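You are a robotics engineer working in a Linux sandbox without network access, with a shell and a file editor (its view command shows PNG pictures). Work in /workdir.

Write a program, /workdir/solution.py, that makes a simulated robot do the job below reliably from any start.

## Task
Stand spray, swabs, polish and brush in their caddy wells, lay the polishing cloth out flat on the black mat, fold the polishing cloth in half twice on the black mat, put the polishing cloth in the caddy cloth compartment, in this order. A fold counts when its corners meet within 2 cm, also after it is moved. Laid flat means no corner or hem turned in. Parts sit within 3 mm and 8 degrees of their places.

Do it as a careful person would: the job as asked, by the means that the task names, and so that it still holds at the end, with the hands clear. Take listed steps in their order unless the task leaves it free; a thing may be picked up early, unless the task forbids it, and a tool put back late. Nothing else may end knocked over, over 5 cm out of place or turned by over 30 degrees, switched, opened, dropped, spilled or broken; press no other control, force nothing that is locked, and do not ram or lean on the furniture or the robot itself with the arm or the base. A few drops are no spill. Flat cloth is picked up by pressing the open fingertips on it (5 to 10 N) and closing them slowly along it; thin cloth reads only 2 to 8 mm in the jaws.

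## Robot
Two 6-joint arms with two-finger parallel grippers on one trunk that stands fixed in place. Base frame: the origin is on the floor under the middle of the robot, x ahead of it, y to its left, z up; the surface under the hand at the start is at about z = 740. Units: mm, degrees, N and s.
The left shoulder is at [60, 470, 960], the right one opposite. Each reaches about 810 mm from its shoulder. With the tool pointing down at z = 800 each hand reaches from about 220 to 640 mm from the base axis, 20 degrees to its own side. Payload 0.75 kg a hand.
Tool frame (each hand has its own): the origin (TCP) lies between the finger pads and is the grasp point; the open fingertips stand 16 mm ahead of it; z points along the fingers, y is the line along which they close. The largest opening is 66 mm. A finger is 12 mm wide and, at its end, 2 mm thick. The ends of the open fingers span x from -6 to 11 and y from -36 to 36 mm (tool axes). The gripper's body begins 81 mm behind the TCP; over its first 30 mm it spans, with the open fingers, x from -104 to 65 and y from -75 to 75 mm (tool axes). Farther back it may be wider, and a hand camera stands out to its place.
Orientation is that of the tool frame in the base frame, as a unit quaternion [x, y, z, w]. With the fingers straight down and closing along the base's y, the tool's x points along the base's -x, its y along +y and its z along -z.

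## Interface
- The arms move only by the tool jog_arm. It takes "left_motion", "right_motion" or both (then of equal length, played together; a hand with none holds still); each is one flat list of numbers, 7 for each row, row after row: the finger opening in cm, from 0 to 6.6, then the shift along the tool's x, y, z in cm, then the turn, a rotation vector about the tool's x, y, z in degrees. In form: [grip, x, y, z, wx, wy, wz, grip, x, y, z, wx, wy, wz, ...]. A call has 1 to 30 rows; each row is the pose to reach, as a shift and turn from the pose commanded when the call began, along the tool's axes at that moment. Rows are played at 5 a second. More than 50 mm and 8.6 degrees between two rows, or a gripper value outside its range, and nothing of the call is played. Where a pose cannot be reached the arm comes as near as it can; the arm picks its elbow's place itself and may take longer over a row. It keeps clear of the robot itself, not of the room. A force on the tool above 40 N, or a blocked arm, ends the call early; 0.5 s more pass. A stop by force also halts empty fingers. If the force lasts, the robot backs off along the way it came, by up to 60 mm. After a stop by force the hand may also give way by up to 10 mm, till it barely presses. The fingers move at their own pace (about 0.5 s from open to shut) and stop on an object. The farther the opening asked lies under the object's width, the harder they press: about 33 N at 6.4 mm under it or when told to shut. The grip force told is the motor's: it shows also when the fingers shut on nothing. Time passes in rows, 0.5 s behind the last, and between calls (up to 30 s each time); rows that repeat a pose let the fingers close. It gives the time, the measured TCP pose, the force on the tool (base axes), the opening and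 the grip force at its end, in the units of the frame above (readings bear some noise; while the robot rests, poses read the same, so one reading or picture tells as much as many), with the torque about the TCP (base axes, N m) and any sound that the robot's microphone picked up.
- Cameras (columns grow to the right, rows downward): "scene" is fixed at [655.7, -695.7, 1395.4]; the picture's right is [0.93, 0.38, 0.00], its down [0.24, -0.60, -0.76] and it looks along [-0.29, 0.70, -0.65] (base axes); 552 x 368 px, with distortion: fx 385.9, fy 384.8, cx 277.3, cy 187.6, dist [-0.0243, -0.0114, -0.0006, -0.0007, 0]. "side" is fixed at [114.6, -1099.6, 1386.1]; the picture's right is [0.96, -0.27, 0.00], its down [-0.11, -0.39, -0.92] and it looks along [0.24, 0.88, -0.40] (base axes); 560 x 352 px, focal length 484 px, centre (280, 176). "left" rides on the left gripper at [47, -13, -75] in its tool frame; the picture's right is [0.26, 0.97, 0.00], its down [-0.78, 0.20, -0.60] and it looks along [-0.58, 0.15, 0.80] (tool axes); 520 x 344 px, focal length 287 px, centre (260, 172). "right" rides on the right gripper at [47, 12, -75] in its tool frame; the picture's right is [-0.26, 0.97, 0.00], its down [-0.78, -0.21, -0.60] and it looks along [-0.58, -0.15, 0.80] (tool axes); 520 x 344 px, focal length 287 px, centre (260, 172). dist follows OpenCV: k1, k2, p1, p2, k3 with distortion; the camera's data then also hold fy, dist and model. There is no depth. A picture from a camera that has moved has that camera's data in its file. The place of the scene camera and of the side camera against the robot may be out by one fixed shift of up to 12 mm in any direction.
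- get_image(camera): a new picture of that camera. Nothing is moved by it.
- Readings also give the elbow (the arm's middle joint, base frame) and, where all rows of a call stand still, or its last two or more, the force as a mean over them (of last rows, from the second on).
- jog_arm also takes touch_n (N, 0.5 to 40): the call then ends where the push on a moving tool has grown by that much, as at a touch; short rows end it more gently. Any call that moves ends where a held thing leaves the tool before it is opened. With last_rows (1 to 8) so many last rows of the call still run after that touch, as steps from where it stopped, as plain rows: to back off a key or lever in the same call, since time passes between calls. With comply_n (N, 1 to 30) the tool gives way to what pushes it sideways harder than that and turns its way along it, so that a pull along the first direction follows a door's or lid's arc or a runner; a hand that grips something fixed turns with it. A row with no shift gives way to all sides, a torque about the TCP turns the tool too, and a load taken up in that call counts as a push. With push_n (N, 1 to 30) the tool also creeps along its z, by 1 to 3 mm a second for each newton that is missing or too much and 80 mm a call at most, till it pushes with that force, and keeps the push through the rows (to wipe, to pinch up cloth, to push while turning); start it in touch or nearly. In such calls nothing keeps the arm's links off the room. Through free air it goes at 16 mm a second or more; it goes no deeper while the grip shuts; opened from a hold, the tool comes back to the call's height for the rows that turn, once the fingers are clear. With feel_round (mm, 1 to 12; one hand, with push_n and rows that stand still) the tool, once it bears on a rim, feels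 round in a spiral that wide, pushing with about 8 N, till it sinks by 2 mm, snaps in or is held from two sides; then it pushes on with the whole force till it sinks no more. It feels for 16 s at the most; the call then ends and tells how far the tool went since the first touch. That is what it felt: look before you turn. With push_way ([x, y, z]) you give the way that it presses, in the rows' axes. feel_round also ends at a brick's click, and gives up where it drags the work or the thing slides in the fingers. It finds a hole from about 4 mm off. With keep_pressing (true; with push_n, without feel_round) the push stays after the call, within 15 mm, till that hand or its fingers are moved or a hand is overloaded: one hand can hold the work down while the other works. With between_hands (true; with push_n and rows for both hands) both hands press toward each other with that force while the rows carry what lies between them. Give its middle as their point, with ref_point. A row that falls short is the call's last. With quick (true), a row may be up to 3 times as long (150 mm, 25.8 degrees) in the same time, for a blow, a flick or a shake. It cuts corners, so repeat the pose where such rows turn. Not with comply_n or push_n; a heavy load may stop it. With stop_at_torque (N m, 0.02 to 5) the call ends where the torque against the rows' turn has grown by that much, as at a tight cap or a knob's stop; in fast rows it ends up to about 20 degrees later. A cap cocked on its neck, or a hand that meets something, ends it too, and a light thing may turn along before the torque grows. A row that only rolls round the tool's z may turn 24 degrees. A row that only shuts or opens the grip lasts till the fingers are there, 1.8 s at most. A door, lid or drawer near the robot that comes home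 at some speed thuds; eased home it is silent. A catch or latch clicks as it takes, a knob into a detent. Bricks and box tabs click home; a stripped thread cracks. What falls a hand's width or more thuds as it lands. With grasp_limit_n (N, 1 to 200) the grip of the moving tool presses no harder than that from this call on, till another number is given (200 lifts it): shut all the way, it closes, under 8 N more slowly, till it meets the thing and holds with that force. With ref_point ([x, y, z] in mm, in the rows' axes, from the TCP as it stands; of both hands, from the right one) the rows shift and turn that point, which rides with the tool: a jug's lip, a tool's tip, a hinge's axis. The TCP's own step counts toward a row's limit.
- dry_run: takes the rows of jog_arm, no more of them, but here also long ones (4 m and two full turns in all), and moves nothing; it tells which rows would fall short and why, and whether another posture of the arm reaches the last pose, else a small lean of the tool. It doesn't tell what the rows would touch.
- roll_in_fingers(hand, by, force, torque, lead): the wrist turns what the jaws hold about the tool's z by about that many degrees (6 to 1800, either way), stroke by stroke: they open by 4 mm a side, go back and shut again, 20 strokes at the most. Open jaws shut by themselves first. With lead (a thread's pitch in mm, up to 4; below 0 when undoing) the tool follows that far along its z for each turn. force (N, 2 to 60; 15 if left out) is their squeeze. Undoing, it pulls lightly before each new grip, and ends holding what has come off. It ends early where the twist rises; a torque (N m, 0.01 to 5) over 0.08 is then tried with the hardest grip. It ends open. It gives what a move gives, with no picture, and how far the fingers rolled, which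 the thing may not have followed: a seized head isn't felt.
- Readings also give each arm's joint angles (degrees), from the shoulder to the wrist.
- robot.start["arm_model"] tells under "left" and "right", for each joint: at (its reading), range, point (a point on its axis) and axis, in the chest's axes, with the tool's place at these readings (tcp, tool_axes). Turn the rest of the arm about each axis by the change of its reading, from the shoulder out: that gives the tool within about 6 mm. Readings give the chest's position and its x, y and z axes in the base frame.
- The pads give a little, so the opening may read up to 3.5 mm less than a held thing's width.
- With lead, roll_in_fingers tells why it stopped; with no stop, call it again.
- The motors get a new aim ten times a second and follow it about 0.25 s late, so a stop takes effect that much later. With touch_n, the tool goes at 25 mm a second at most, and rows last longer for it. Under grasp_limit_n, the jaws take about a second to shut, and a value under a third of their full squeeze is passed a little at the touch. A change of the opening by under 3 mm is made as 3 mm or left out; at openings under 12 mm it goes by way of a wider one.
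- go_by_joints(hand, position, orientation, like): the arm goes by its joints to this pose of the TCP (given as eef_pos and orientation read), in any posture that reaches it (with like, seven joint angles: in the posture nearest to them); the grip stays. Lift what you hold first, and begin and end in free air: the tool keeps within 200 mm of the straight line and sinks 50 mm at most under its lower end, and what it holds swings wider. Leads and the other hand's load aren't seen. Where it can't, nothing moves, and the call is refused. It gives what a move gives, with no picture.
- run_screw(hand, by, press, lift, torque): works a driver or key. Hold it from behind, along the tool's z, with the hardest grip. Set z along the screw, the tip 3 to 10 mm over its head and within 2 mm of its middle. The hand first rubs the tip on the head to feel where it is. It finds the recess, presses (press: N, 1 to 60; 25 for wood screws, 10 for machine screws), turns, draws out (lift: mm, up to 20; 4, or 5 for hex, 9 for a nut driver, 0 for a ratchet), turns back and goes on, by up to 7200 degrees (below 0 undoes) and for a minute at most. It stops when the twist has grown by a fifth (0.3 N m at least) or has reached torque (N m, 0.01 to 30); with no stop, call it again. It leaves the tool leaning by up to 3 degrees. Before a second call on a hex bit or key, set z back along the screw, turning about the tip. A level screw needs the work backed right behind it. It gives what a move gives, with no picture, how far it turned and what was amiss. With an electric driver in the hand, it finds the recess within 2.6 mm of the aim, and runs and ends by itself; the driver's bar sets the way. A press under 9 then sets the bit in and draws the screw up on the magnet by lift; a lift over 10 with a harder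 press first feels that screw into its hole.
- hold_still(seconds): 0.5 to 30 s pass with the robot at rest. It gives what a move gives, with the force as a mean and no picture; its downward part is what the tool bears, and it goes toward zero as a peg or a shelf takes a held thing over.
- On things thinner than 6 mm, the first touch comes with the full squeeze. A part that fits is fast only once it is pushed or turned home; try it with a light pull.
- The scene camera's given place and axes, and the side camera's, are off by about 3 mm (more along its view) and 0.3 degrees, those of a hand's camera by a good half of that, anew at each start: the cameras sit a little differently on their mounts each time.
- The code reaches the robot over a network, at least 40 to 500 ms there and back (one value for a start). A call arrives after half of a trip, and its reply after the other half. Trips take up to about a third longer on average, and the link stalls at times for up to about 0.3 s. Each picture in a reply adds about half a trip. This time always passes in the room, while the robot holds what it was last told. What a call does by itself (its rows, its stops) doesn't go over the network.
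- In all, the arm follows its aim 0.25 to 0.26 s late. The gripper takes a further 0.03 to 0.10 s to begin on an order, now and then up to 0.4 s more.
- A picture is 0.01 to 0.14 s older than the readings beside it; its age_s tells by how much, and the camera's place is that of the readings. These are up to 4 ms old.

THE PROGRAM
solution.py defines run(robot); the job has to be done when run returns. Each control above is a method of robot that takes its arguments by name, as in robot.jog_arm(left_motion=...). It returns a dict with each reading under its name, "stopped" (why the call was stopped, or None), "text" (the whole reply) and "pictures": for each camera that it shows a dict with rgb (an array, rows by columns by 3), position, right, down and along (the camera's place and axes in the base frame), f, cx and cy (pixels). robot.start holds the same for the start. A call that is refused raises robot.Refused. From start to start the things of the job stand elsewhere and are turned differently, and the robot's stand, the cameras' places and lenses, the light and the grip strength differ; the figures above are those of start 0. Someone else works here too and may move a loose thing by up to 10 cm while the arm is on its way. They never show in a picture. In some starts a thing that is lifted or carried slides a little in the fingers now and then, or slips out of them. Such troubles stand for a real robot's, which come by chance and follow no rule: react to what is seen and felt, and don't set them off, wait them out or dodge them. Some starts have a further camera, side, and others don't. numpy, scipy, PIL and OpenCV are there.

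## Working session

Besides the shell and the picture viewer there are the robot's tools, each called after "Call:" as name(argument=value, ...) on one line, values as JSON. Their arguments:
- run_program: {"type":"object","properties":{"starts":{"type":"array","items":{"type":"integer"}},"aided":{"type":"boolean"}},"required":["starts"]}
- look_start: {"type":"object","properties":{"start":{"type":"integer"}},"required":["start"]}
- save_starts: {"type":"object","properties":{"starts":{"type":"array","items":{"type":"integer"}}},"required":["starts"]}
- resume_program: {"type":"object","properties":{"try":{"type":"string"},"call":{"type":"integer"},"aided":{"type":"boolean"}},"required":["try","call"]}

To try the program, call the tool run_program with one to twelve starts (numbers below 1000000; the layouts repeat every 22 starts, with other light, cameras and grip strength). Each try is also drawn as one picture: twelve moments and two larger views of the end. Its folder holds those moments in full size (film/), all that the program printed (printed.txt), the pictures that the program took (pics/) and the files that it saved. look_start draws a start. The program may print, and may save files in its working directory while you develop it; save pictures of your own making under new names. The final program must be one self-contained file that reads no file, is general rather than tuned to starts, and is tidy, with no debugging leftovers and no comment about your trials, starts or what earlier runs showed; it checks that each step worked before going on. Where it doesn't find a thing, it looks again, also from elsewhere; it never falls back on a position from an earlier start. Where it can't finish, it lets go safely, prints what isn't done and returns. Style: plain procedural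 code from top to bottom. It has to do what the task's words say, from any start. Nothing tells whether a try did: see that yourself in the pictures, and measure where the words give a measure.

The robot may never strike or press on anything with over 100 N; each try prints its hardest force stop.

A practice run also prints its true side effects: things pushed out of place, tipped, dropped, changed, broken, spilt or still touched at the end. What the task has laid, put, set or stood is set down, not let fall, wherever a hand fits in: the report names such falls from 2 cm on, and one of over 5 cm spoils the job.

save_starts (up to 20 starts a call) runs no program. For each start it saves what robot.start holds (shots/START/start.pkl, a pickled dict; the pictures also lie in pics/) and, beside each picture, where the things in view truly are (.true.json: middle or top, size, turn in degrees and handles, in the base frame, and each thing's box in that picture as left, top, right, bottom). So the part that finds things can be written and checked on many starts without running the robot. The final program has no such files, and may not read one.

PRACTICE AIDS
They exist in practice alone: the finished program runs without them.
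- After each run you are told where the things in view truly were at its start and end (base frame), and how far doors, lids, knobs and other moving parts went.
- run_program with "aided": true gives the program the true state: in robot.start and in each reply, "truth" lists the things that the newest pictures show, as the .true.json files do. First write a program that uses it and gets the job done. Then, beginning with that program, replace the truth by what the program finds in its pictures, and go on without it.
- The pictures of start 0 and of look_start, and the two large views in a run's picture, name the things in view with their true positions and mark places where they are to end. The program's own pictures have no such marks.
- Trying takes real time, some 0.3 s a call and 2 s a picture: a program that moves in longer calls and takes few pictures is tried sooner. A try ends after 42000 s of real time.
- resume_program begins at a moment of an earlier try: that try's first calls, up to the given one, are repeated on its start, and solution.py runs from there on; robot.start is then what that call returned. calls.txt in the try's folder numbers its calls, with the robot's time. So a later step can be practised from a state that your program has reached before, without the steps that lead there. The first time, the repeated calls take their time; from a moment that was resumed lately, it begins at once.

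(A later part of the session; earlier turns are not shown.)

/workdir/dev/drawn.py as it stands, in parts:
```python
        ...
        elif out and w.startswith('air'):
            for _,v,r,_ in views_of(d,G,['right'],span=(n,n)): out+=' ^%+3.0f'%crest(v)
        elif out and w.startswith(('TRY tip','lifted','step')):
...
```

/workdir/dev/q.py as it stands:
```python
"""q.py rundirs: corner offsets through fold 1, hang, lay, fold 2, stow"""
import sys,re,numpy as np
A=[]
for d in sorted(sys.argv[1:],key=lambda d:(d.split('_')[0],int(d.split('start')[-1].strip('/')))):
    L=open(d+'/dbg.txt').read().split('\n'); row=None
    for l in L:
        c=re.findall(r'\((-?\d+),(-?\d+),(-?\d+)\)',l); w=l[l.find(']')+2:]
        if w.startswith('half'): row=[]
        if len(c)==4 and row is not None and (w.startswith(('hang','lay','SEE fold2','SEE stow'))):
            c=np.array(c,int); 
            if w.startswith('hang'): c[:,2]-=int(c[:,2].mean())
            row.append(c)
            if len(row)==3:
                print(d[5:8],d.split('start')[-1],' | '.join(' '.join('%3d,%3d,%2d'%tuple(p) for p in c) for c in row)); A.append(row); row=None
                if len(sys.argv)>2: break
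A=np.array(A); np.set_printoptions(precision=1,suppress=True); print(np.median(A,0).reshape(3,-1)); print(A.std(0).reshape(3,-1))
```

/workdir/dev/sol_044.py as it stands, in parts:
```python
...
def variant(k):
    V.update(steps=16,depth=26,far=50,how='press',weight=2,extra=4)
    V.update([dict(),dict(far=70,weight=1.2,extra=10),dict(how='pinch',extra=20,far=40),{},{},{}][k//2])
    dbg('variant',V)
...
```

Call:
run_program(starts=[794,795,796,798,801,803,805,806,816,825,817,820], aided=true)

```text
start 794: the program ran to its end; ended at 624 s after 411 calls; force stops 0; side effects: none; picture: runs/046_start794/film.png
truly, at the start (base frame, mm): spray bottle middle [320.0, 141.0, 791.0], turned 13.0 degrees; swab tube middle [345.0, 429.0, 781.0], turned -164.0 degrees; polish bottle middle [362.0, 231.0, 777.0], turned -114.0 degrees; lens brush middle [348.0, 370.0, 780.0], turned -121.0 degrees; polishing cloth middle [557.0, -151.0, 754.0], its own corners [[552.0, -34.0, 741.0], [571.0, -123.0, 742.0], [655.0, -274.0, 741.0], [438.0, -162.0, 741.0]], 34% lying open; black mat top [496.0, -124.0, 740.0], turned -96.0 degrees; caddy cloth compartment top [527.0, 180.0, 744.0], turned -96.0 degrees; disc care caddy middle [531.0, 220.0, 753.0], turned -96.0 degrees
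truly, at the end (base frame, mm): spray bottle middle [320.0, 141.0, 791.0], turned 13.0 degrees; swab tube middle [345.0, 429.0, 781.0], turned -164.0 degrees; polish bottle middle [362.0, 231.0, 777.0], turned -114.0 degrees; lens brush middle [348.0, 370.0, 780.0], turned -121.0 degrees; polishing cloth middle [545.0, 191.0, 748.0], its own corners [[479.0, 113.0, 745.0], [476.0, 126.0, 754.0], [470.0, 128.0, 749.0], [470.0, 122.0, 747.0]], 26% lying open; black mat top [496.0, -124.0, 740.0], turned -96.0 degrees; caddy cloth compartment top [527.0, 180.0, 744.0], turned -96.0 degrees; disc care caddy middle [531.0, 220.0, 753.0], turned -96.0 degrees

start 795: the program ran to its end; ended at 681 s after 498 calls; force stops 0; side effects: none; picture: runs/046_start795/film.png
truly, at the start (base frame, mm): spray bottle middle [476.0, 131.0, 791.0], turned -110.0 degrees; swab tube middle [308.0, 480.0, 781.0], turned 131.0 degrees; polish bottle middle [293.0, 324.0, 777.0], turned -52.0 degrees; lens brush middle [290.0, 372.0, 780.0], turned -68.0 degrees; polishing cloth middle [533.0, -57.0, 752.0], its own corners [[483.0, 46.0, 741.0], [538.0, -20.0, 741.0], [672.0, -137.0, 741.0], [425.0, -104.0, 743.0]], 38% lying open; black mat top [498.0, -31.0, 740.0], turned -85.0 degrees; caddy cloth compartment top [474.0, 273.0, 744.0], turned -85.0 degrees; disc care caddy middle [471.0, 312.0, 753.0], turned -85.0 degrees
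truly, at the end (base frame, mm): spray bottle middle [536.0, 417.0, 795.0], turned -67.0 degrees; swab tube middle [308.0, 480.0, 781.0], turned 131.0 degrees; polish bottle middle [293.0, 324.0, 777.0], turned -52.0 degrees; lens brush middle [290.0, 372.0, 780.0], turned -68.0 degrees; polishing cloth middle [495.0, 283.0, 750.0], its own corners [[450.0, 195.0, 747.0], [443.0, 202.0, 752.0], [437.0, 203.0, 748.0], [437.0, 203.0, 746.0]], 25% lying open; black mat top [498.0, -31.0, 740.0], turned -85.0 degrees; caddy cloth compartment top [474.0, 273.0, 744.0], turned -85.0 degrees; disc care caddy middle [471.0, 312.0, 753.0], turned -85.0 degrees

start 796: the program ran to its end; ended at 655 s after 462 calls; force stops 0; side effects: none; picture: runs/046_start796/film.png
truly, at the start (base frame, mm): spray bottle middle [294.0, 294.0, 791.0], turned 152.0 degrees; swab tube middle [308.0, 6.0, 781.0], turned 15.0 degrees; polish bottle middle [260.0, 459.0, 777.0], turned 154.0 degrees; lens brush middle [265.0, 347.0, 780.0], turned -115.0 degrees; polishing cloth middle [503.0, -26.0, 754.0], its own corners [[482.0, 83.0, 741.0], [496.0, -14.0, 742.0], [603.0, -148.0, 741.0], [393.0, -39.0, 743.0]], 34% lying open; black mat top [486.0, -12.0, 740.0], turned -83.0 degrees; caddy cloth compartment top [449.0, 292.0, 744.0], turned -83.0 degrees; disc care caddy middle [444.0, 331.0, 753.0], turned -83.0 degrees
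truly, at the end (base frame, mm): spray bottle middle [294.0, 294.0, 791.0], turned 152.0 degrees; swab tube middle [457.0, 433.0, 785.0], turned 84.0 degrees; polish bottle middle [260.0, 459.0, 777.0], turned 154.0 degrees; lens brush middle [265.0, 347.0, 780.0], turned -115.0 degrees; polishing cloth middle [462.0, 306.0, 748.0], its own corners [[411.0, 218.0, 747.0], [408.0, 224.0, 753.0], [401.0, 227.0, 748.0], [399.0, 227.0, 746.0]], 26% lying open; black mat top [486.0, -12.0, 740.0], turned -83.0 degrees; caddy cloth compartment top [449.0, 292.0, 744.0], turned -83.0 degrees; disc care caddy middle [444.0, 331.0, 753.0], turned -83.0 degrees

start 798: the program ran to its end; ended at 656 s after 493 calls; force stops 0; side effects: none; picture: runs/046_start798/film.png
truly, at the start (base frame, mm): spray bottle middle [367.0, 272.0, 791.0], turned 123.0 degrees; swab tube middle [382.0, -24.0, 781.0], turned 102.0 degrees; polish bottle middle [323.0, 417.0, 777.0], turned 171.0 degrees; lens brush middle [326.0, 362.0, 780.0], turned -81.0 degrees; polishing cloth middle [568.0, -113.0, 754.0], its own corners [[542.0, -11.0, 741.0], [581.0, -83.0, 741.0], [677.0, -224.0, 741.0], [455.0, -142.0, 741.0]], 35% lying open; black mat top [498.0, -100.0, 740.0], turned -94.0 degrees; caddy cloth compartment top [517.0, 205.0, 744.0], turned -94.0 degrees; disc care caddy middle [519.0, 244.0, 753.0], turned -94.0 degrees
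truly, at the end (base frame, mm): spray bottle middle [367.0, 272.0, 791.0], turned 123.0 degrees; swab tube middle [550.0, 342.0, 785.0], turned 160.0 degrees; polish bottle middle [323.0, 417.0, 777.0], turned 171.0 degrees; lens brush middle [326.0, 362.0, 780.0], turned -81.0 degrees; polishing cloth middle [535.0, 212.0, 751.0], its own corners [[464.0, 145.0, 745.0], [462.0, 149.0, 753.0], [457.0, 153.0, 748.0], [458.0, 155.0, 746.0]], 25% lying open; black mat top [498.0, -100.0, 740.0], turned -94.0 degrees; caddy cloth compartment top [517.0, 205.0, 744.0], turned -94.0 degrees; disc care caddy middle [519.0, 244.0, 753.0], turned -94.0 degrees

start 801: the program ran to its end; ended at 665 s after 455 calls; force stops 0; side effects: none; picture: runs/046_start801/film.png
truly, at the start (base frame, mm): spray bottle middle [327.0, 120.0, 791.0], turned 142.0 degrees; swab tube middle [288.0, 260.0, 781.0], turned 54.0 degrees; polish bottle middle [360.0, 430.0, 777.0], turned 46.0 degrees; lens brush middle [336.0, 306.0, 780.0], turned -128.0 degrees; polishing cloth middle [576.0, -143.0, 752.0], its own corners [[578.0, -27.0, 741.0], [567.0, -126.0, 741.0], [633.0, -312.0, 741.0], [455.0, -129.0, 741.0]], 40% lying open; black mat top [474.0, -100.0, 740.0], turned -93.0 degrees; caddy cloth compartment top [488.0, 205.0, 744.0], turned -93.0 degrees; disc care caddy middle [490.0, 244.0, 753.0], turned -93.0 degrees
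truly, at the end (base frame, mm): spray bottle middle [568.0, 341.0, 795.0], turned -171.0 degrees; swab tube middle [288.0, 260.0, 781.0], turned 54.0 degrees; polish bottle middle [360.0, 430.0, 777.0], turned 46.0 degrees; lens brush middle [336.0, 306.0, 780.0], turned -128.0 degrees; polishing cloth middle [504.0, 224.0, 748.0], its own corners [[431.0, 159.0, 746.0], [433.0, 156.0, 757.0], [425.0, 159.0, 749.0], [426.0, 161.0, 747.0]], 26% lying open; black mat top [474.0, -100.0, 740.0], turned -93.0 degrees; caddy cloth compartment top [488.0, 205.0, 744.0], turned -93.0 degrees; disc care caddy middle [490.0, 244.0, 753.0], turned -93.0 degrees

start 803: the program ran to its end; ended at 540 s after 414 calls; force stops 0; side effects: none; picture: runs/046_start803/film.png
truly, at the start (base frame, mm): spray bottle middle [332.0, 174.0, 791.0], turned 32.0 degrees; swab tube middle [333.0, 430.0, 781.0], turned -113.0 degrees; polish bottle middle [333.0, 301.0, 777.0], turned -166.0 degrees; lens brush middle [298.0, 376.0, 780.0], turned -84.0 degrees; polishing cloth middle [520.0, -192.0, 753.0], its own corners [[526.0, -79.0, 741.0], [533.0, -176.0, 741.0], [573.0, -352.0, 741.0], [392.0, -190.0, 741.0]], 37% lying open; black mat top [471.0, -85.0, 740.0], turned -93.0 degrees; caddy cloth compartment top [489.0, 220.0, 744.0], turned -93.0 degrees; disc care caddy middle [492.0, 260.0, 753.0], turned -93.0 degrees
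truly, at the end (base frame, mm): spray bottle middle [332.0, 174.0, 791.0], turned 32.0 degrees; swab tube middle [333.0, 430.0, 781.0], turned -113.0 degrees; polish bottle middle [333.0, 301.0, 777.0], turned -166.0 degrees; lens brush middle [298.0, 376.0, 780.0], turned -84.0 degrees; polishing cloth middle [510.0, 224.0, 748.0], its own corners [[447.0, 143.0, 745.0], [445.0, 156.0, 755.0], [438.0, 156.0, 749.0], [442.0, 149.0, 746.0]], 27% lying open; black mat top [471.0, -85.0, 740.0], turned -93.0 degrees; caddy cloth compartment top [489.0, 220.0, 744.0], turned -93.0 degrees; disc care caddy middle [492.0, 260.0, 753.0], turned -93.0 degrees

start 805: the program ran to its end; ended at 607 s after 409 calls; force stops 0; side effects: none; picture: runs/046_start805/film.png
truly, at the start (base frame, mm): spray bottle middle [346.0, 42.0, 791.0], turned -160.0 degrees; swab tube middle [275.0, 399.0, 781.0], turned 40.0 degrees; polish bottle middle [273.0, 318.0, 777.0], turned -141.0 degrees; lens brush middle [314.0, 243.0, 780.0], turned -124.0 degrees; polishing cloth middle [583.0, -101.0, 754.0], its own corners [[564.0, 12.0, 741.0], [593.0, -72.0, 741.0], [689.0, -222.0, 741.0], [468.0, -112.0, 741.0]], 36% lying open; black mat top [480.0, -79.0, 740.0], turned -90.0 degrees; caddy cloth compartment top [482.0, 227.0, 744.0], turned -90.0 degrees; disc care caddy middle [482.0, 266.0, 753.0], turned -90.0 degrees
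truly, at the end (base frame, mm): spray bottle middle [557.0, 365.0, 795.0], turned -104.0 degrees; swab tube middle [275.0, 399.0, 781.0], turned 40.0 degrees; polish bottle middle [273.0, 318.0, 777.0], turned -141.0 degrees; lens brush middle [314.0, 243.0, 780.0], turned -124.0 degrees; polishing cloth middle [384.0, -90.0, 745.0], its own corners [[502.0, -16.0, 742.0], [389.0, -229.0, 745.0], [385.0, -232.0, 741.0], [501.0, -13.0, 742.0]], 42% lying open; black mat top [480.0, -79.0, 740.0], turned -90.0 degrees; caddy cloth compartment top [482.0, 227.0, 744.0], turned -90.0 degrees; disc care caddy middle [482.0, 266.0, 753.0], turned -90.0 degrees

start 806: the program ran to its end; ended at 638 s after 439 calls; force stops 0; side effects: none; picture: runs/046_start806/film.png
truly, at the start (base frame, mm): spray bottle middle [458.0, 37.0, 791.0], turned -168.0 degrees; swab tube middle [355.0, 422.0, 781.0], turned -36.0 degrees; polish bottle middle [343.0, 216.0, 777.0], turned -129.0 degrees; lens brush middle [317.0, 331.0, 780.0], turned -63.0 degrees; polishing cloth middle [592.0, -88.0, 756.0], its own corners [[531.0, 4.0, 741.0], [587.0, -75.0, 741.0], [705.0, -201.0, 741.0], [523.0, -101.0, 741.0]], 32% lying open; black mat top [483.0, -109.0, 740.0], turned -93.0 degrees; caddy cloth compartment top [501.0, 196.0, 744.0], turned -93.0 degrees; disc care caddy middle [503.0, 235.0, 753.0], turned -93.0 degrees
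truly, at the end (base frame, mm): spray bottle middle [582.0, 330.0, 795.0], turned -124.0 degrees; swab tube middle [355.0, 422.0, 781.0], turned -36.0 degrees; polish bottle middle [343.0, 216.0, 777.0], turned -129.0 degrees; lens brush middle [317.0, 331.0, 780.0], turned -63.0 degrees; polishing cloth middle [522.0, 208.0, 749.0], its own corners [[463.0, 129.0, 746.0], [470.0, 127.0, 757.0], [450.0, 138.0, 749.0], [450.0, 136.0, 747.0]], 25% lying open; black mat top [483.0, -109.0, 740.0], turned -93.0 degrees; caddy cloth compartment top [501.0, 196.0, 744.0], turned -93.0 degrees; disc care caddy middle [503.0, 235.0, 753.0], turned -93.0 degrees

start 816: the program ran to its end; ended at 638 s after 405 calls; force stops 0; side effects: none; picture: runs/046_start816/film.png
truly, at the start (base frame, mm): spray bottle middle [320.0, 141.0, 791.0], turned 13.0 degrees; swab tube middle [345.0, 429.0, 781.0], turned -164.0 degrees; polish bottle middle [362.0, 231.0, 777.0], turned -114.0 degrees; lens brush middle [348.0, 370.0, 780.0], turned -121.0 degrees; polishing cloth middle [557.0, -151.0, 754.0], its own corners [[552.0, -34.0, 741.0], [571.0, -123.0, 742.0], [655.0, -274.0, 741.0], [438.0, -162.0, 741.0]], 34% lying open; black mat top [496.0, -123.0, 740.0], turned -96.0 degrees; caddy cloth compartment top [527.0, 181.0, 744.0], turned -96.0 degrees; disc care caddy middle [531.0, 220.0, 753.0], turned -96.0 degrees
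truly, at the end (base frame, mm): spray bottle middle [320.0, 141.0, 791.0], turned 13.0 degrees; swab tube middle [345.0, 429.0, 781.0], turned -164.0 degrees; polish bottle middle [362.0, 231.0, 777.0], turned -114.0 degrees; lens brush middle [348.0, 370.0, 780.0], turned -121.0 degrees; polishing cloth middle [546.0, 188.0, 750.0], its own corners [[484.0, 108.0, 745.0], [473.0, 126.0, 753.0], [470.0, 130.0, 748.0], [473.0, 119.0, 748.0]], 26% lying open; black mat top [496.0, -123.0, 740.0], turned -96.0 degrees; caddy cloth compartment top [527.0, 181.0, 744.0], turned -96.0 degrees; disc care caddy middle [531.0, 220.0, 753.0], turned -96.0 degrees

start 825: the program ran to its end; ended at 505 s after 405 calls; force stops 0; side effects: none; picture: runs/046_start825/film.png
truly, at the start (base frame, mm): spray bottle middle [332.0, 174.0, 791.0], turned 32.0 degrees; swab tube middle [333.0, 430.0, 781.0], turned -113.0 degrees; polish bottle middle [333.0, 301.0, 777.0], turned -166.0 degrees; lens brush middle [298.0, 376.0, 780.0], turned -84.0 degrees; polishing cloth middle [520.0, -191.0, 753.0], its own corners [[526.0, -79.0, 741.0], [533.0, -176.0, 741.0], [574.0, -352.0, 741.0], [392.0, -190.0, 741.0]], 37% lying open; black mat top [471.0, -85.0, 740.0], turned -93.0 degrees; caddy cloth compartment top [489.0, 220.0, 744.0], turned -93.0 degrees; disc care caddy middle [491.0, 260.0, 753.0], turned -93.0 degrees
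truly, at the end (base frame, mm): spray bottle middle [332.0, 174.0, 791.0], turned 32.0 degrees; swab tube middle [333.0, 430.0, 781.0], turned -113.0 degrees; polish bottle middle [333.0, 301.0, 777.0], turned -166.0 degrees; lens brush middle [298.0, 376.0, 780.0], turned -84.0 degrees; polishing cloth middle [504.0, 228.0, 750.0], its own corners [[437.0, 153.0, 745.0], [434.0, 163.0, 755.0], [429.0, 166.0, 748.0], [433.0, 158.0, 747.0]], 25% lying open; black mat top [471.0, -85.0, 740.0], turned -93.0 degrees; caddy cloth compartment top [489.0, 220.0, 744.0], turned -93.0 degrees; disc care caddy middle [491.0, 260.0, 753.0], turned -93.0 degrees

start 817: the program ran to its end; ended at 589 s after 444 calls; force stops 0; side effects: none; picture: runs/046_start817/film.png
truly, at the start (base frame, mm): spray bottle middle [476.0, 131.0, 791.0], turned -110.0 degrees; swab tube middle [308.0, 480.0, 781.0], turned 131.0 degrees; polish bottle middle [293.0, 324.0, 777.0], turned -52.0 degrees; lens brush middle [290.0, 372.0, 780.0], turned -68.0 degrees; polishing cloth middle [533.0, -56.0, 752.0], its own corners [[483.0, 46.0, 741.0], [538.0, -19.0, 741.0], [672.0, -137.0, 741.0], [425.0, -104.0, 743.0]], 38% lying open; black mat top [498.0, -31.0, 740.0], turned -85.0 degrees; caddy cloth compartment top [474.0, 273.0, 744.0], turned -85.0 degrees; disc care caddy middle [471.0, 313.0, 753.0], turned -85.0 degrees
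truly, at the end (base frame, mm): spray bottle middle [537.0, 417.0, 795.0], turned -68.0 degrees; swab tube middle [308.0, 480.0, 781.0], turned 131.0 degrees; polish bottle middle [293.0, 324.0, 777.0], turned -52.0 degrees; lens brush middle [290.0, 372.0, 780.0], turned -68.0 degrees; polishing cloth middle [491.0, 284.0, 750.0], its own corners [[438.0, 201.0, 746.0], [436.0, 205.0, 753.0], [428.0, 209.0, 749.0], [430.0, 204.0, 747.0]], 26% lying open; black mat top [498.0, -31.0, 740.0], turned -85.0 degrees; caddy cloth compartment top [474.0, 273.0, 744.0], turned -85.0 degrees; disc care caddy middle [471.0, 313.0, 753.0], turned -85.0 degrees

start 820: the program ran to its end; ended at 568 s after 459 calls; force stops 0; side effects: none; picture: runs/046_start820/film.png
truly, at the start (base frame, mm): spray bottle middle [367.0, 272.0, 791.0], turned 123.0 degrees; swab tube middle [382.0, -24.0, 781.0], turned 102.0 degrees; polish bottle middle [323.0, 417.0, 777.0], turned 171.0 degrees; lens brush middle [326.0, 362.0, 780.0], turned -81.0 degrees; polishing cloth middle [568.0, -113.0, 754.0], its own corners [[542.0, -11.0, 741.0], [581.0, -83.0, 741.0], [677.0, -224.0, 741.0], [455.0, -142.0, 741.0]], 35% lying open; black mat top [498.0, -100.0, 740.0], turned -94.0 degrees; caddy cloth compartment top [517.0, 205.0, 744.0], turned -94.0 degrees; disc care caddy middle [519.0, 244.0, 753.0], turned -94.0 degrees
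truly, at the end (base frame, mm): spray bottle middle [367.0, 272.0, 791.0], turned 123.0 degrees; swab tube middle [550.0, 342.0, 785.0], turned 154.0 degrees; polish bottle middle [323.0, 417.0, 777.0], turned 171.0 degrees; lens brush middle [326.0, 362.0, 780.0], turned -81.0 degrees; polishing cloth middle [533.0, 212.0, 751.0], its own corners [[461.0, 150.0, 745.0], [460.0, 152.0, 754.0], [455.0, 156.0, 747.0], [455.0, 158.0, 746.0]], 24% lying open; black mat top [498.0, -100.0, 740.0], turned -94.0 degrees; caddy cloth compartment top [517.0, 205.0, 744.0], turned -94.0 degrees; disc care caddy middle [519.0, 244.0, 753.0], turned -94.0 degrees
```

```bash
cd /workdir; python dev/sum.py runs/046_* 2>&1 | grep -v -E '^ *[0-9]+ (-|pull|spread|draw|uncurl) ' | sed 's/steps=16,//' | cut -c1-330; python dev/drawn.py runs/046_* | cut -c1-250; python dev/q.py runs/046_*
```

```text
== 046_start794 {h=[15,14,13,12],lifts=[12,0,0,0],open=36.0,hop=14,roll=0.5,rlean=0.0} real 2609 
 203 iron s0.99 304x301 S290,296,295,294 d4,3,1,1 h3 o0.98 D294,288,295,294,408,420 top7 | shut [2.4,2.3]; OOR;
 247 fold1 s0.51 151x305 S142,298,145,300 d2,5,4,2 h2 o0.51 D4,5,295,297,294,298 top10 (4,147,2)(0,-149,3)(-5,-147,1)(1,150,1) | TRY beyond 7.50; TRY beyond 4.50; shut 2.60  D4,4,294,297,293,298 top17; TRY tip 43 [39,68,97,126] D4,4,291,292,289,294 top38;
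 372 fold2 s0.27 159x153 S145,144,153,146 d3,8,6,3 h1 o0.26 D13,9,8,2,12,10 top16 (-6,4,1)(-3,2,8)(5,-2,3)(4,-4,2) | shut [3.0];
 411 stow s0.27 160x162 S141,160,149,132 d13,7,9,5 h1 o0.26 D12,8,16,6,17,10 top28 (-5,9,5)(-2,-4,14)(4,-6,9)(4,0,7) |
== 046_start795 {h=[15,15,15,15],lifts=[12,6,0,0],open=23.0,hop=4,roll=0.5,rlean=0.0} real 2580 
 270 iron s0.96 296x309 S289,294,292,291 d2,3,1,3 h4 o0.96 D291,289,295,292,405,421 top7 |
 311 iron s0.97 304x299 S294,294,289,295 d1,1,0,0 h4 o0.96 D290,294,295,296,423,408 top13 | shut [1.8,1.8];
 355 fold1 s0.50 149x305 S141,297,143,299 d2,5,5,2 h1 o0.51 D8,7,297,298,302,293 top13 (4,151,1)(2,-146,4)(-2,-152,1)(-3,147,1) | TRY beyond 5.50; shut 2.50  D3,6,296,298,300,294 top17; TRY tip 41 [45,73,100,127] D3,7,289,291,293,286 top36;
 461 fold2 s0.27 163x155 S153,132,159,144 d2,15,8,3 h2 o0.26 D15,12,5,6,13,15 top24 (-7,3,2)(-4,5,7)(6,-1,2)(5,-7,2) | shut [3.5];
 498 stow s0.25 160x152 S141,148,138,146 d6,4,14,11 h8 o0.25 D15,7,11,2,15,8 top27 (-6,8,7)(-2,-1,12)(4,-4,8)(4,-4,6) |
== 046_start796 {h=[15,15,14,13,13,13],lifts=[12,0,0,0,0,0],open=14.0,hop=0,roll=0.5,rlean=0.0} real 2585 
 256 iron s0.99 303x301 S289,296,295,294 d5,2,1,1 h6 o0.98 D295,287,296,296,411,419 top8 | shut [1.9,2.2];
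 301 fold1 s0.51 153x303 S145,299,144,299 d1,4,6,2 h2 o0.51 D4,4,295,297,294,298 top10 (3,147,1)(1,-149,3)(-3,-147,1)(-1,150,1) | TRY beyond 3.50; shut 3.20  D4,4,295,296,293,298 top18; TRY tip 37 [51,67,82,98,113,129] D3,3,282,283,280,284 top39;
 425 fold2 s0.27 159x156 S150,139,155,144 d3,11,7,3 h2 o0.27 D15,11,7,7,13,16 top17 (-7,1,2)(-4,5,8)(6,0,3)(6,-7,2) | shut [4.8];
 462 stow s0.26 158x156 S135,152,146,132 d15,5,12,3 h2 o0.26 D15,9,9,2,13,11 top27 (-5,7,7)(-3,1,13)(3,-4,8)(5,-4,6) |
== 046_start798 {h=[15,14,13,12],lifts=[12,0,0,0],open=36.0,hop=14,roll=0.8,rlean=-0.38} real 2591 
 297 iron s0.98 298x308 S292,297,292,292 d4,2,2,0 h4 o0.97 D291,289,297,293,406,422 top7 | shut [2.6,2.2];
 340 fold1 s0.50 149x305 S142,297,142,297 d2,4,7,2 h3 o0.51 D7,7,298,297,293,302 top12 (3,147,1)(3,-152,2)(-2,-146,1)(-3,151,2) | TRY beyond 5.50; shut 3.00  D7,7,297,296,292,302 top18; TRY tip 43 [39,68,96,125] D7,6,289,289,284,294 top37; LOSTr;
 455 fold2 s0.26 154x154 S149,144,148,144 d4,5,7,4 h3 o0.26 D7,8,14,6,12,9 top19 (-5,5,1)(1,-4,11)(5,-1,4)(-1,-1,2) | shut [3.0];
 493 stow s0.24 157x148 S145,140,145,139 d9,1,5,4 h11 o0.25 D11,8,9,3,11,10 top27 (-4,5,5)(-2,1,13)(3,-2,8)(2,-4,6) |
== 046_start801 {h=[15,15,15,15],lifts=[12,6,0,0],open=23.0,hop=4,roll=0.8,rlean=-0.38} real 2611 
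 258 iron s1.00 304x305 S296,298,296,296 d5,1,2,1 h4 o1.00 D296,292,297,296,414,421 top7 | shut [2.5,2.2];
 301 fold1 s0.50 151x303 S141,298,145,301 d1,4,4,2 h1 o0.51 D2,9,296,296,297,296 top12 (2,149,2)(2,-148,9)(-4,-148,1)(0,148,1) | TRY beyond 8.00; TRY beyond 3.50; shut 2.50  D1,9,295,296,296,296 top16; TRY tip 41 [51,75,100,124] D2,9,288,290,289,290 top36;
 418 fold2 s0.26 158x154 S146,148,152,143 d4,8,3,3 h2 o0.26 D7,12,11,3,9,11 top16 (-4,1,1)(-4,3,12)(5,-1,4)(2,-3,3) | shut [3.0];
 455 stow s0.25 156x149 S149,145,151,137 d6,3,4,2 h2 o0.26 D5,11,11,3,6,13 top28 (-2,0,6)(-4,2,17)(4,0,9)(3,-2,7) |
== 046_start803 {h=[15,15,14,13,13,13],lifts=[12,0,0,0,0,0],open=14.0,hop=0,roll=0.8,rlean=-0.38} real 2350 
 204 iron s1.01 302x305 S291,296,298,299 d5,2,3,0 h3 o1.00 D296,289,295,297,414,419 top7 | shut [1.6,1.6]; OOR;
 248 fold1 s0.51 152x303 S142,298,144,302 d3,5,5,2 h1 o0.51 D3,8,296,297,298,295 top13 (4,149,2)(1,-148,5)(-6,-150,1)(1,148,1) | TRY beyond 7.50; TRY beyond 4.50; shut 3.50  D1,6,294,297,296,295 top17; TRY tip 41 [39,57,74,91,108,125] D2,7,286,289,289,287 top38; LOSTr;
 375 fold2 s0.27 158x160 S151,155,145,142 d3,7,8,3 h2 o0.27 D8,10,14,6,14,10 top18 (-4,7,1)(-3,-3,11)(6,-4,5)(1,0,2) | shut [3.2];
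 414 stow s0.27 157x161 S147,159,146,140 d8,4,6,6 h2 o0.27 D7,9,16,8,16,11 top22 (-4,8,5)(-2,-5,15)(5,-5,9)(1,2,6) |
== 046_start805 {h=[15,14,13,12],lifts=[12,0,0,0],open=36.0,hop=14,roll=0.5,rlean=0.0} real 2282 
 257 iron s1.00 304x302 S291,296,295,297 d4,4,1,1 h3 o0.99 D294,291,297,297,412,421 top8 | shut [2.1,1.8];
 302 fold1 s0.51 153x303 S141,298,146,300 d1,3,4,3 h2 o0.51 D3,4,294,296,293,297 top11 (4,146,3)(-2,-148,4)(-4,-147,1)(2,149,2) | TRY beyond 3.50; shut 2.40  D3,3,296,297,295,298 top18; TRY tip 39 [45,73,100,128] D3,4,284,286,283,286 top39; LOSTr;
 409 slip s0.42 160x251 S148,244,148,238 d0,4,5,3 h13 o0.42 D3,6,241,247,245,243 top36 |
== 046_start806 {h=[15,15,15,15],lifts=[12,6,0,0],open=23.0,hop=4,roll=0.5,rlean=0.0} real 2561 
 238 iron s1.01 301x303 S290,298,295,298 d5,2,2,2 h2 o0.99 D294,287,296,297,413,417 top8 | shut [2.8,2.5]; OOR;
 282 fold1 s0.50 151x304 S146,296,146,300 d0,5,3,2 h4 o0.51 D3,14,294,297,299,292 top15 (5,149,2)(2,-145,7)(-10,-150,1)(3,147,1) | TRY beyond 7.50; TRY beyond 4.50; shut 3.40  D2,13,295,297,299,293 top21; TRY tip 41 [39,69,98,127] D2,14,283,292,290,284 top41; LOSTr;
 400 fold2 s0.28 164x160 S143,145,161,143 d5,10,11,3 h5 o0.27 D14,26,14,2,15,26 top20 (-5,1,2)(-12,9,12)(9,-4,5)(8,-5,3) | shut [2.8];
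 439 stow s0.25 163x149 S130,138,154,136 d15,4,11,8 h4 o0.25 D14,24,13,2,16,24 top28 (-4,4,6)(-11,7,17)(8,-6,9)(8,-4,7) |
== 046_start816 {h=[15,15,14,13,13,13],lifts=[12,0,0,0,0,0],open=14.0,hop=0,roll=0.5,rlean=0.0} real 2615 
 205 iron s1.00 303x302 S290,296,296,296 d7,3,2,0 h3 o1.00 D295,286,295,295,412,418 top6 | shut [2.2,1.9]; OOR;
 248 fold1 s0.51 152x303 S140,298,150,299 d3,5,4,2 h1 o0.52 D1,7,295,297,297,296 top11 (4,148,2)(0,-148,4)(-7,-149,1)(3,148,1) | TRY beyond 6.00; shut 2.90  D1,6,295,295,295,295 top20; TRY tip 43 [39,57,75,92,110,127] D2,6,285,286,285,285 top40;
 366 fold2 s0.27 157x157 S148,145,152,146 d4,5,10,3 h3 o0.27 D18,7,16,4,21,8 top17 (-11,8,1)(1,-1,9)(6,-5,5)(5,-2,2) | shut [3.2];
 405 stow s0.27 159x161 S143,159,145,140 d7,1,15,5 h6 o0.26 D15,7,22,11,26,8 top25 (-9,13,5)(2,-5,13)(5,-9,8)(2,2,8) |
== 046_start817 {h=[15,15,15,15],lifts=[12,6,0,0],open=23.0,hop=4,roll=0.8,rlean=-0.38} real 2438 
 261 iron s0.98 298x307 S287,294,293,292 d5,4,2,0 h3 o0.97 D294,288,295,293,407,420 top8 | shut [1.7,2.5];
 306 fold1 s0.51 153x304 S143,297,146,298 d0,5,5,3 h4 o0.51 D4,5,296,297,294,299 top11 (4,147,2)(0,-149,2)(-5,-147,1)(1,150,1) | TRY beyond 4.00; shut 2.80  D4,5,296,296,293,299 top18; TRY tip 39 [45,73,100,128] D4,4,284,285,282,287 top40; LOSTr;
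 407 fold2 s0.27 161x156 S143,148,155,143 d3,15,7,4 h2 o0.26 D8,10,7,3,9,10 top23 (-4,1,1)(-4,3,8)(5,-1,4)(3,-3,2) | shut [2.8];
 444 stow s0.25 158x151 S146,141,151,145 d6,1,7,5 h9 o0.26 D8,9,8,5,13,8 top23 (-4,5,6)(-3,0,13)(4,-5,9)(3,0,7) |
== 046_start820 {h=[15,15,14,13,13,13],lifts=[12,0,0,0,0,0],open=14.0,hop=0,roll=0.8,rlean=-0.38} real 2368 
 262 iron s0.99 305x302 S292,298,295,294 d6,0,0,1 h3 o0.99 D294,287,297,295,410,420 top8 | shut [2.2,1.9];
 305 fold1 s0.50 150x304 S142,298,145,301 d1,5,4,1 h2 o0.51 D3,8,296,297,295,299 top12 (3,147,2)(2,-149,3)(-7,-148,1)(2,150,2) | TRY beyond 4.00; shut 3.00  D3,7,296,296,293,299 top16; TRY tip 43 [39,57,75,92,110,127] D3,6,285,287,284,289 top38;
 422 fold2 s0.26 155x154 S143,146,149,146 d3,11,4,3 h5 o0.26 D9,8,11,4,10,8 top20 (-6,3,1)(0,0,10)(4,0,3)(2,-3,2) | shut [3.0];
 459 stow s0.24 158x147 S145,136,146,133 d12,1,6,4 h8 o0.24 D10,9,9,2,8,11 top29 (-3,4,5)(-2,2,14)(3,-2,7)(3,-4,6) |
== 046_start825 {h=[15,14,13,12],lifts=[12,0,0,0],open=36.0,hop=14,roll=0.8,rlean=-0.38} real 2257 
 206 iron s0.99 308x301 S295,296,296,295 d2,1,1,0 h4 o0.98 D294,291,295,295,410,421 top7 | shut [2.3,2.3];
 250 fold1 s0.50 153x304 S143,299,145,295 d1,6,6,1 h3 o0.51 D3,5,297,297,295,299 top12 (4,148,3)(-1,-149,5)(-4,-148,1)(1,150,2) | TRY beyond 4.50; shut 4.00  D3,5,295,297,294,298 top19; TRY tip 41 [39,68,97,126] D4,5,283,287,283,286 top40;
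 367 fold2 s0.26 155x155 S150,147,149,145 d4,5,5,1 h5 o0.26 D4,8,11,6,10,8 top16 (-4,3,1)(1,-1,10)(5,-2,3)(-1,0,2) | shut [3.3];
 405 stow s0.25 155x153 S146,147,150,139 d7,1,7,3 h7 o0.25 D6,9,14,9,15,9 top25 (-4,7,5)(-1,-3,15)(4,-6,8)(0,2,7) |
046_794  3, 3/ 1, 1 | 3.3 12,12/12, 9 | 3.2 24,23/19,15 | 3.6 35,38/29,24 | 5.5 35,35/33,27 | 3.9 37,37/35,37 | => d+0.5 gap9
046_795  4, 2/ 4, 5 | 4.5 14,12/13,15 | 3.2 21,18/21,21 | 3.5 28,24/27,28 | 4.5 37,25/35,34 | 4.0 38,33/41,43 | => d-0.5 gap11
046_796  6, 7/ 7, 7 | 4.2 16,17/16,15 | 3.5 20,20/20,18 | 3.2 22,23/23,20 | 3.5 24,25/25,22 | 3.5 23,23/30,26 | 4.5 24,25/29,26 | 5.1 23,25/36,30 | => d-1.0 gap11
046_798  6, 5/ 3, 3 | 3.3 13,12/16,11 | 3.3 16,16/23,17 | 3.0 26,26/34,25 | 4.4 42,43/38,31 | 4.1 41,44/38,31 | => d+2.6 gap4
046_801  5, 3/ 3, 3 | 3.5 19,17/15,10 | 3.2 22,20/21,18 | 3.2 25,23/27,25 | 4.5 25,23/28,25 | 4.2 25,24/28,25 | => d-0.1 gap7
046_803  6, 4/ 4, 4 | 3.0 15,14/13,12 | 4.3 20,17/17,15 | 3.8 22,20/24,21 | 4.1 23,22/33,29 | 4.3 26,24/37,37 | 4.6 28,26/36,36 | 4.1 28,26/37,38 | => d+2.5 gap7
046_805  5, 5/ 6, 6 | 3.1 17,17/15,12 | 3.1 34,34/27,24 | 3.8 34,34/28,24 | 8.8 37,37/25,22 | 7.3 38,37/27,21 | => slip
046_806  6, 3/ 5, 3 | 3.6 17, 9/14, 8 | 3.7 21,13/27,16 | 3.5 33,22/33,23 | 4.4 31,20/38,30 | 3.8 30,20/37,30 | => d-1.9 gap17
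046_816  6, 6/ 4, 5 | 3.5 22,21/16,14 | 3.5 26,25/27,25 | 3.5 35,33/33,31 | 3.2 40,38/33,31 | 3.5 48,38/39,37 | 4.5 49,38/38,37 | 3.8 49,38/38,37 | => d+3.1 gap10
046_817  5, 5/ 7, 7 | 3.1 18,18/16,14 | 3.1 21,21/23,20 | 4.2 26,27/27,23 | 4.5 25,26/29,24 | 4.2 25,26/39,27 | => d-0.2 gap8
046_820  8, 7/ 3, 2 | 3.3 15,15/12,11 | 4.1 21,20/18,16 | 3.3 21,20/24,23 | 4.4 30,28/30,26 | 3.3 34,34/42,36 | 4.4 36,41/40,35 | 4.1 36,40/42,37 | => d+1.0 gap6
046_825  7, 6/ 6, 5 | 4.3 14,14/16,12 | 3.6 21,20/20,16 | 3.3 28,26/31,25 | 4.6 36,40/37,34 | 4.0 36,38/38,35 | => d+2.1 gap3
046 794 -10,  6, 1  12,  4,10   9, -3,-2 -11, -6,-9 |  -8,  3, 1  -2,  2, 8   5, -1, 4   4, -3, 2 |  -6,  4, 1  -3,  2, 8   5, -2, 3   4, -4, 2
046 795 -10,  6, 0  14,  3,11   9, -6,-5 -14, -3,-6 |  -7,  3, 2  -6,  5, 7   7, -1, 2   6, -7, 2 |  -7,  3, 2  -4,  5, 7   6, -1, 2   5, -7, 2
046 796 -16,  4,-3  21,  4,14  11, -3,-1 -17, -5,-7 |  -8, -1, 2  -5,  5, 8   5,  1, 3   7, -6, 2 |  -7,  1, 2  -4,  5, 8   6,  0, 3   6, -7, 2
046 798  -9,  2,-3  12, -2,11   6, -1, 0 -10,  1,-5 |  -6,  3, 1   2, -3,12   5,  1, 6  -1,  0, 4 |  -5,  5, 1   1, -4,11   5, -1, 4  -1, -1, 2
046 801 -18,  7,-3  24, -3,12  12, -2,-2 -18, -2,-5 |  -4,  0, 2  -4,  2,15   5,  0, 4   3, -2, 3 |  -4,  1, 1  -4,  3,12   5, -1, 4   2, -3, 3
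046 803  -5,  3,-5  14,  2,16  -1,  0,-2  -9, -4,-9 |  -2,  7, 2  -4, -5,11   5, -2, 6   0,  1, 3 |  -4,  7, 1  -3, -3,11   6, -4, 5   1,  0, 2
046 806 -13,  4,-1  20,  5,18   8, -4,-6 -15, -5,-10 |  -5,  1, 2 -14,  7,15  10, -4, 5  10, -5, 3 |  -5,  1, 2 -12,  9,12   9, -4, 5   8, -5, 3
046 816 -12, 10, 8  15,  0, 6  10, -8,-6 -13, -2,-8 | -14,  5, 1   1,  0, 8   9, -5, 5   4,  0, 3 | -11,  8, 1   1, -1, 9   6, -5, 5   5, -2, 2
046 817  -9,  1,-4  14,  5,14   8, -4, 0 -13, -2,-7 |  -3, -1, 3  -5,  4,10   5,  0, 5   4, -3, 4 |  -4,  1, 1  -4,  3, 8   5, -1, 4   3, -3, 2
046 820  -8,  3,-4  14,  1,15   6, -2, 0 -13, -2,-8 |  -6,  2, 1  -1, -1,14   4,  2, 8   3, -3, 5 |  -6,  3, 1   0,  0,10   4,  0, 3   2, -3, 2
046 825  -8, -1,-6   8,  1, 9   6, -1, 0  -6,  0,-2 |  -4,  1, 1   0, -2,14   5,  0, 8   0,  0, 4 |  -4,  3, 1   1, -1,10   5, -2, 3  -1,  0, 2
[[-10.   4.  -3.  14.   2.  12.   8.  -3.  -2. -13.  -2.  -7.]
 [ -6.   2.   2.  -4.   2.  11.   5.   0.   5.   4.  -3.   3.]
 [ -5.   3.   1.  -3.   2.  10.   5.  -1.   4.   3.  -3.   2.]]
[[3.6 2.9 3.7 4.4 2.6 3.3 3.3 2.2 2.3 3.3 2.  2.2]
 [3.1 2.4 0.6 4.2 3.6 2.9 1.8 2.  1.8 3.1 2.5 0.9]
 [2.  2.3 0.4 3.6 3.7 1.7 1.2 1.6 1.  2.7 2.3 0.4]]
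```

```bash
cd /workdir && sed -i 's/span=(n,n))/span=(n-1,n))/' dev/drawn.py && python dev/drawn.py runs/046_* | cut -c1-250;  python dev/st.py view/a.png right 110,0,410,260 0.62 'air|step' 046_795 046_801 046_806 046_817 046_805 046_794
```

```text
046_794  3, 3/ 1, 1 | ^ +9 3.3 12,12/12, 9 | ^-12 3.2 24,23/19,15 | ^ -2 3.6 35,38/29,24 | ^ +3 5.5 35,35/33,27 | 3.9 37,37/35,37 | => d+0.5 gap9
046_795  4, 2/ 4, 5 | ^ -1 4.5 14,12/13,15 | ^ +4 3.2 21,18/21,21 | ^ +1 3.5 28,24/27,28 | ^ -5 4.5 37,25/35,34 | 4.0 38,33/41,43 | => d-0.5 gap11
046_796  6, 7/ 7, 7 | ^ -3 4.2 16,17/16,15 | ^-12 3.5 20,20/20,18 | ^ -7 3.2 22,23/23,20 | ^ -1 3.5 24,25/25,22 | ^ +1 3.5 23,23/30,26 | ^ +1 4.5 24,25/29,26 | 5.1 23,25/36,30 | => d-1.0 gap11
046_798  6, 5/ 3, 3 | ^ -8 3.3 13,12/16,11 | ^-15 3.3 16,16/23,17 | ^ -6 3.0 26,26/34,25 | ^ +6 4.4 42,43/38,31 | 4.1 41,44/38,31 | => d+2.6 gap4
046_801  5, 3/ 3, 3 | ^ -9 3.5 19,17/15,10 | ^-16 3.2 22,20/21,18 | ^ -8 3.2 25,23/27,25 | ^ -0 4.5 25,23/28,25 | 4.2 25,24/28,25 | => d-0.1 gap7
046_803  6, 4/ 4, 4 | ^ +9 3.0 15,14/13,12 | ^-13 4.3 20,17/17,15 | ^ -8 3.8 22,20/24,21 | ^ -1 4.1 23,22/33,29 | ^ +0 4.3 26,24/37,37 | ^ +0 4.6 28,26/36,36 | 4.1 28,26/37,38 | => d+2.5 gap7
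046_805  5, 5/ 6, 6 | ^+17 3.1 17,17/15,12 | ^+16 3.1 34,34/27,24 | ^+14 3.8 34,34/28,24 | ^+nan 8.8 37,37/25,22 | 7.3 38,37/27,21 | => slip
046_806  6, 3/ 5, 3 | ^+11 3.6 17, 9/14, 8 | ^ -2 3.7 21,13/27,16 | ^ +7 3.5 33,22/33,23 | ^ +1 4.4 31,20/38,30 | 3.8 30,20/37,30 | => d-1.9 gap17
046_816  6, 6/ 4, 5 | ^+11 3.5 22,21/16,14 | ^ +1 3.5 26,25/27,25 | ^ -1 3.5 35,33/33,31 | ^ -3 3.2 40,38/33,31 | ^ -3 3.5 48,38/39,37 | ^ -2 4.5 49,38/38,37 | 3.8 49,38/38,37 | => d+3.1 gap10
046_817  5, 5/ 7, 7 | ^ -9 3.1 18,18/16,14 | ^-16 3.1 21,21/23,20 | ^ -4 4.2 26,27/27,23 | ^ +2 4.5 25,26/29,24 | 4.2 25,26/39,27 | => d-0.2 gap8
046_820  8, 7/ 3, 2 | ^ +4 3.3 15,15/12,11 | ^-17 4.1 21,20/18,16 | ^-13 3.3 21,20/24,23 | ^ -2 4.4 30,28/30,26 | ^ +2 3.3 34,34/42,36 | ^ +2 4.4 36,41/40,35 | 4.1 36,40/42,37 | => d+1.0 gap6
046_825  7, 6/ 6, 5 | ^+11 4.3 14,14/16,12 | ^-10 3.6 21,20/20,16 | ^ -4 3.3 28,26/31,25 | ^ -2 4.6 36,40/37,34 | 4.0 36,38/38,35 | => d+2.1 gap3
```

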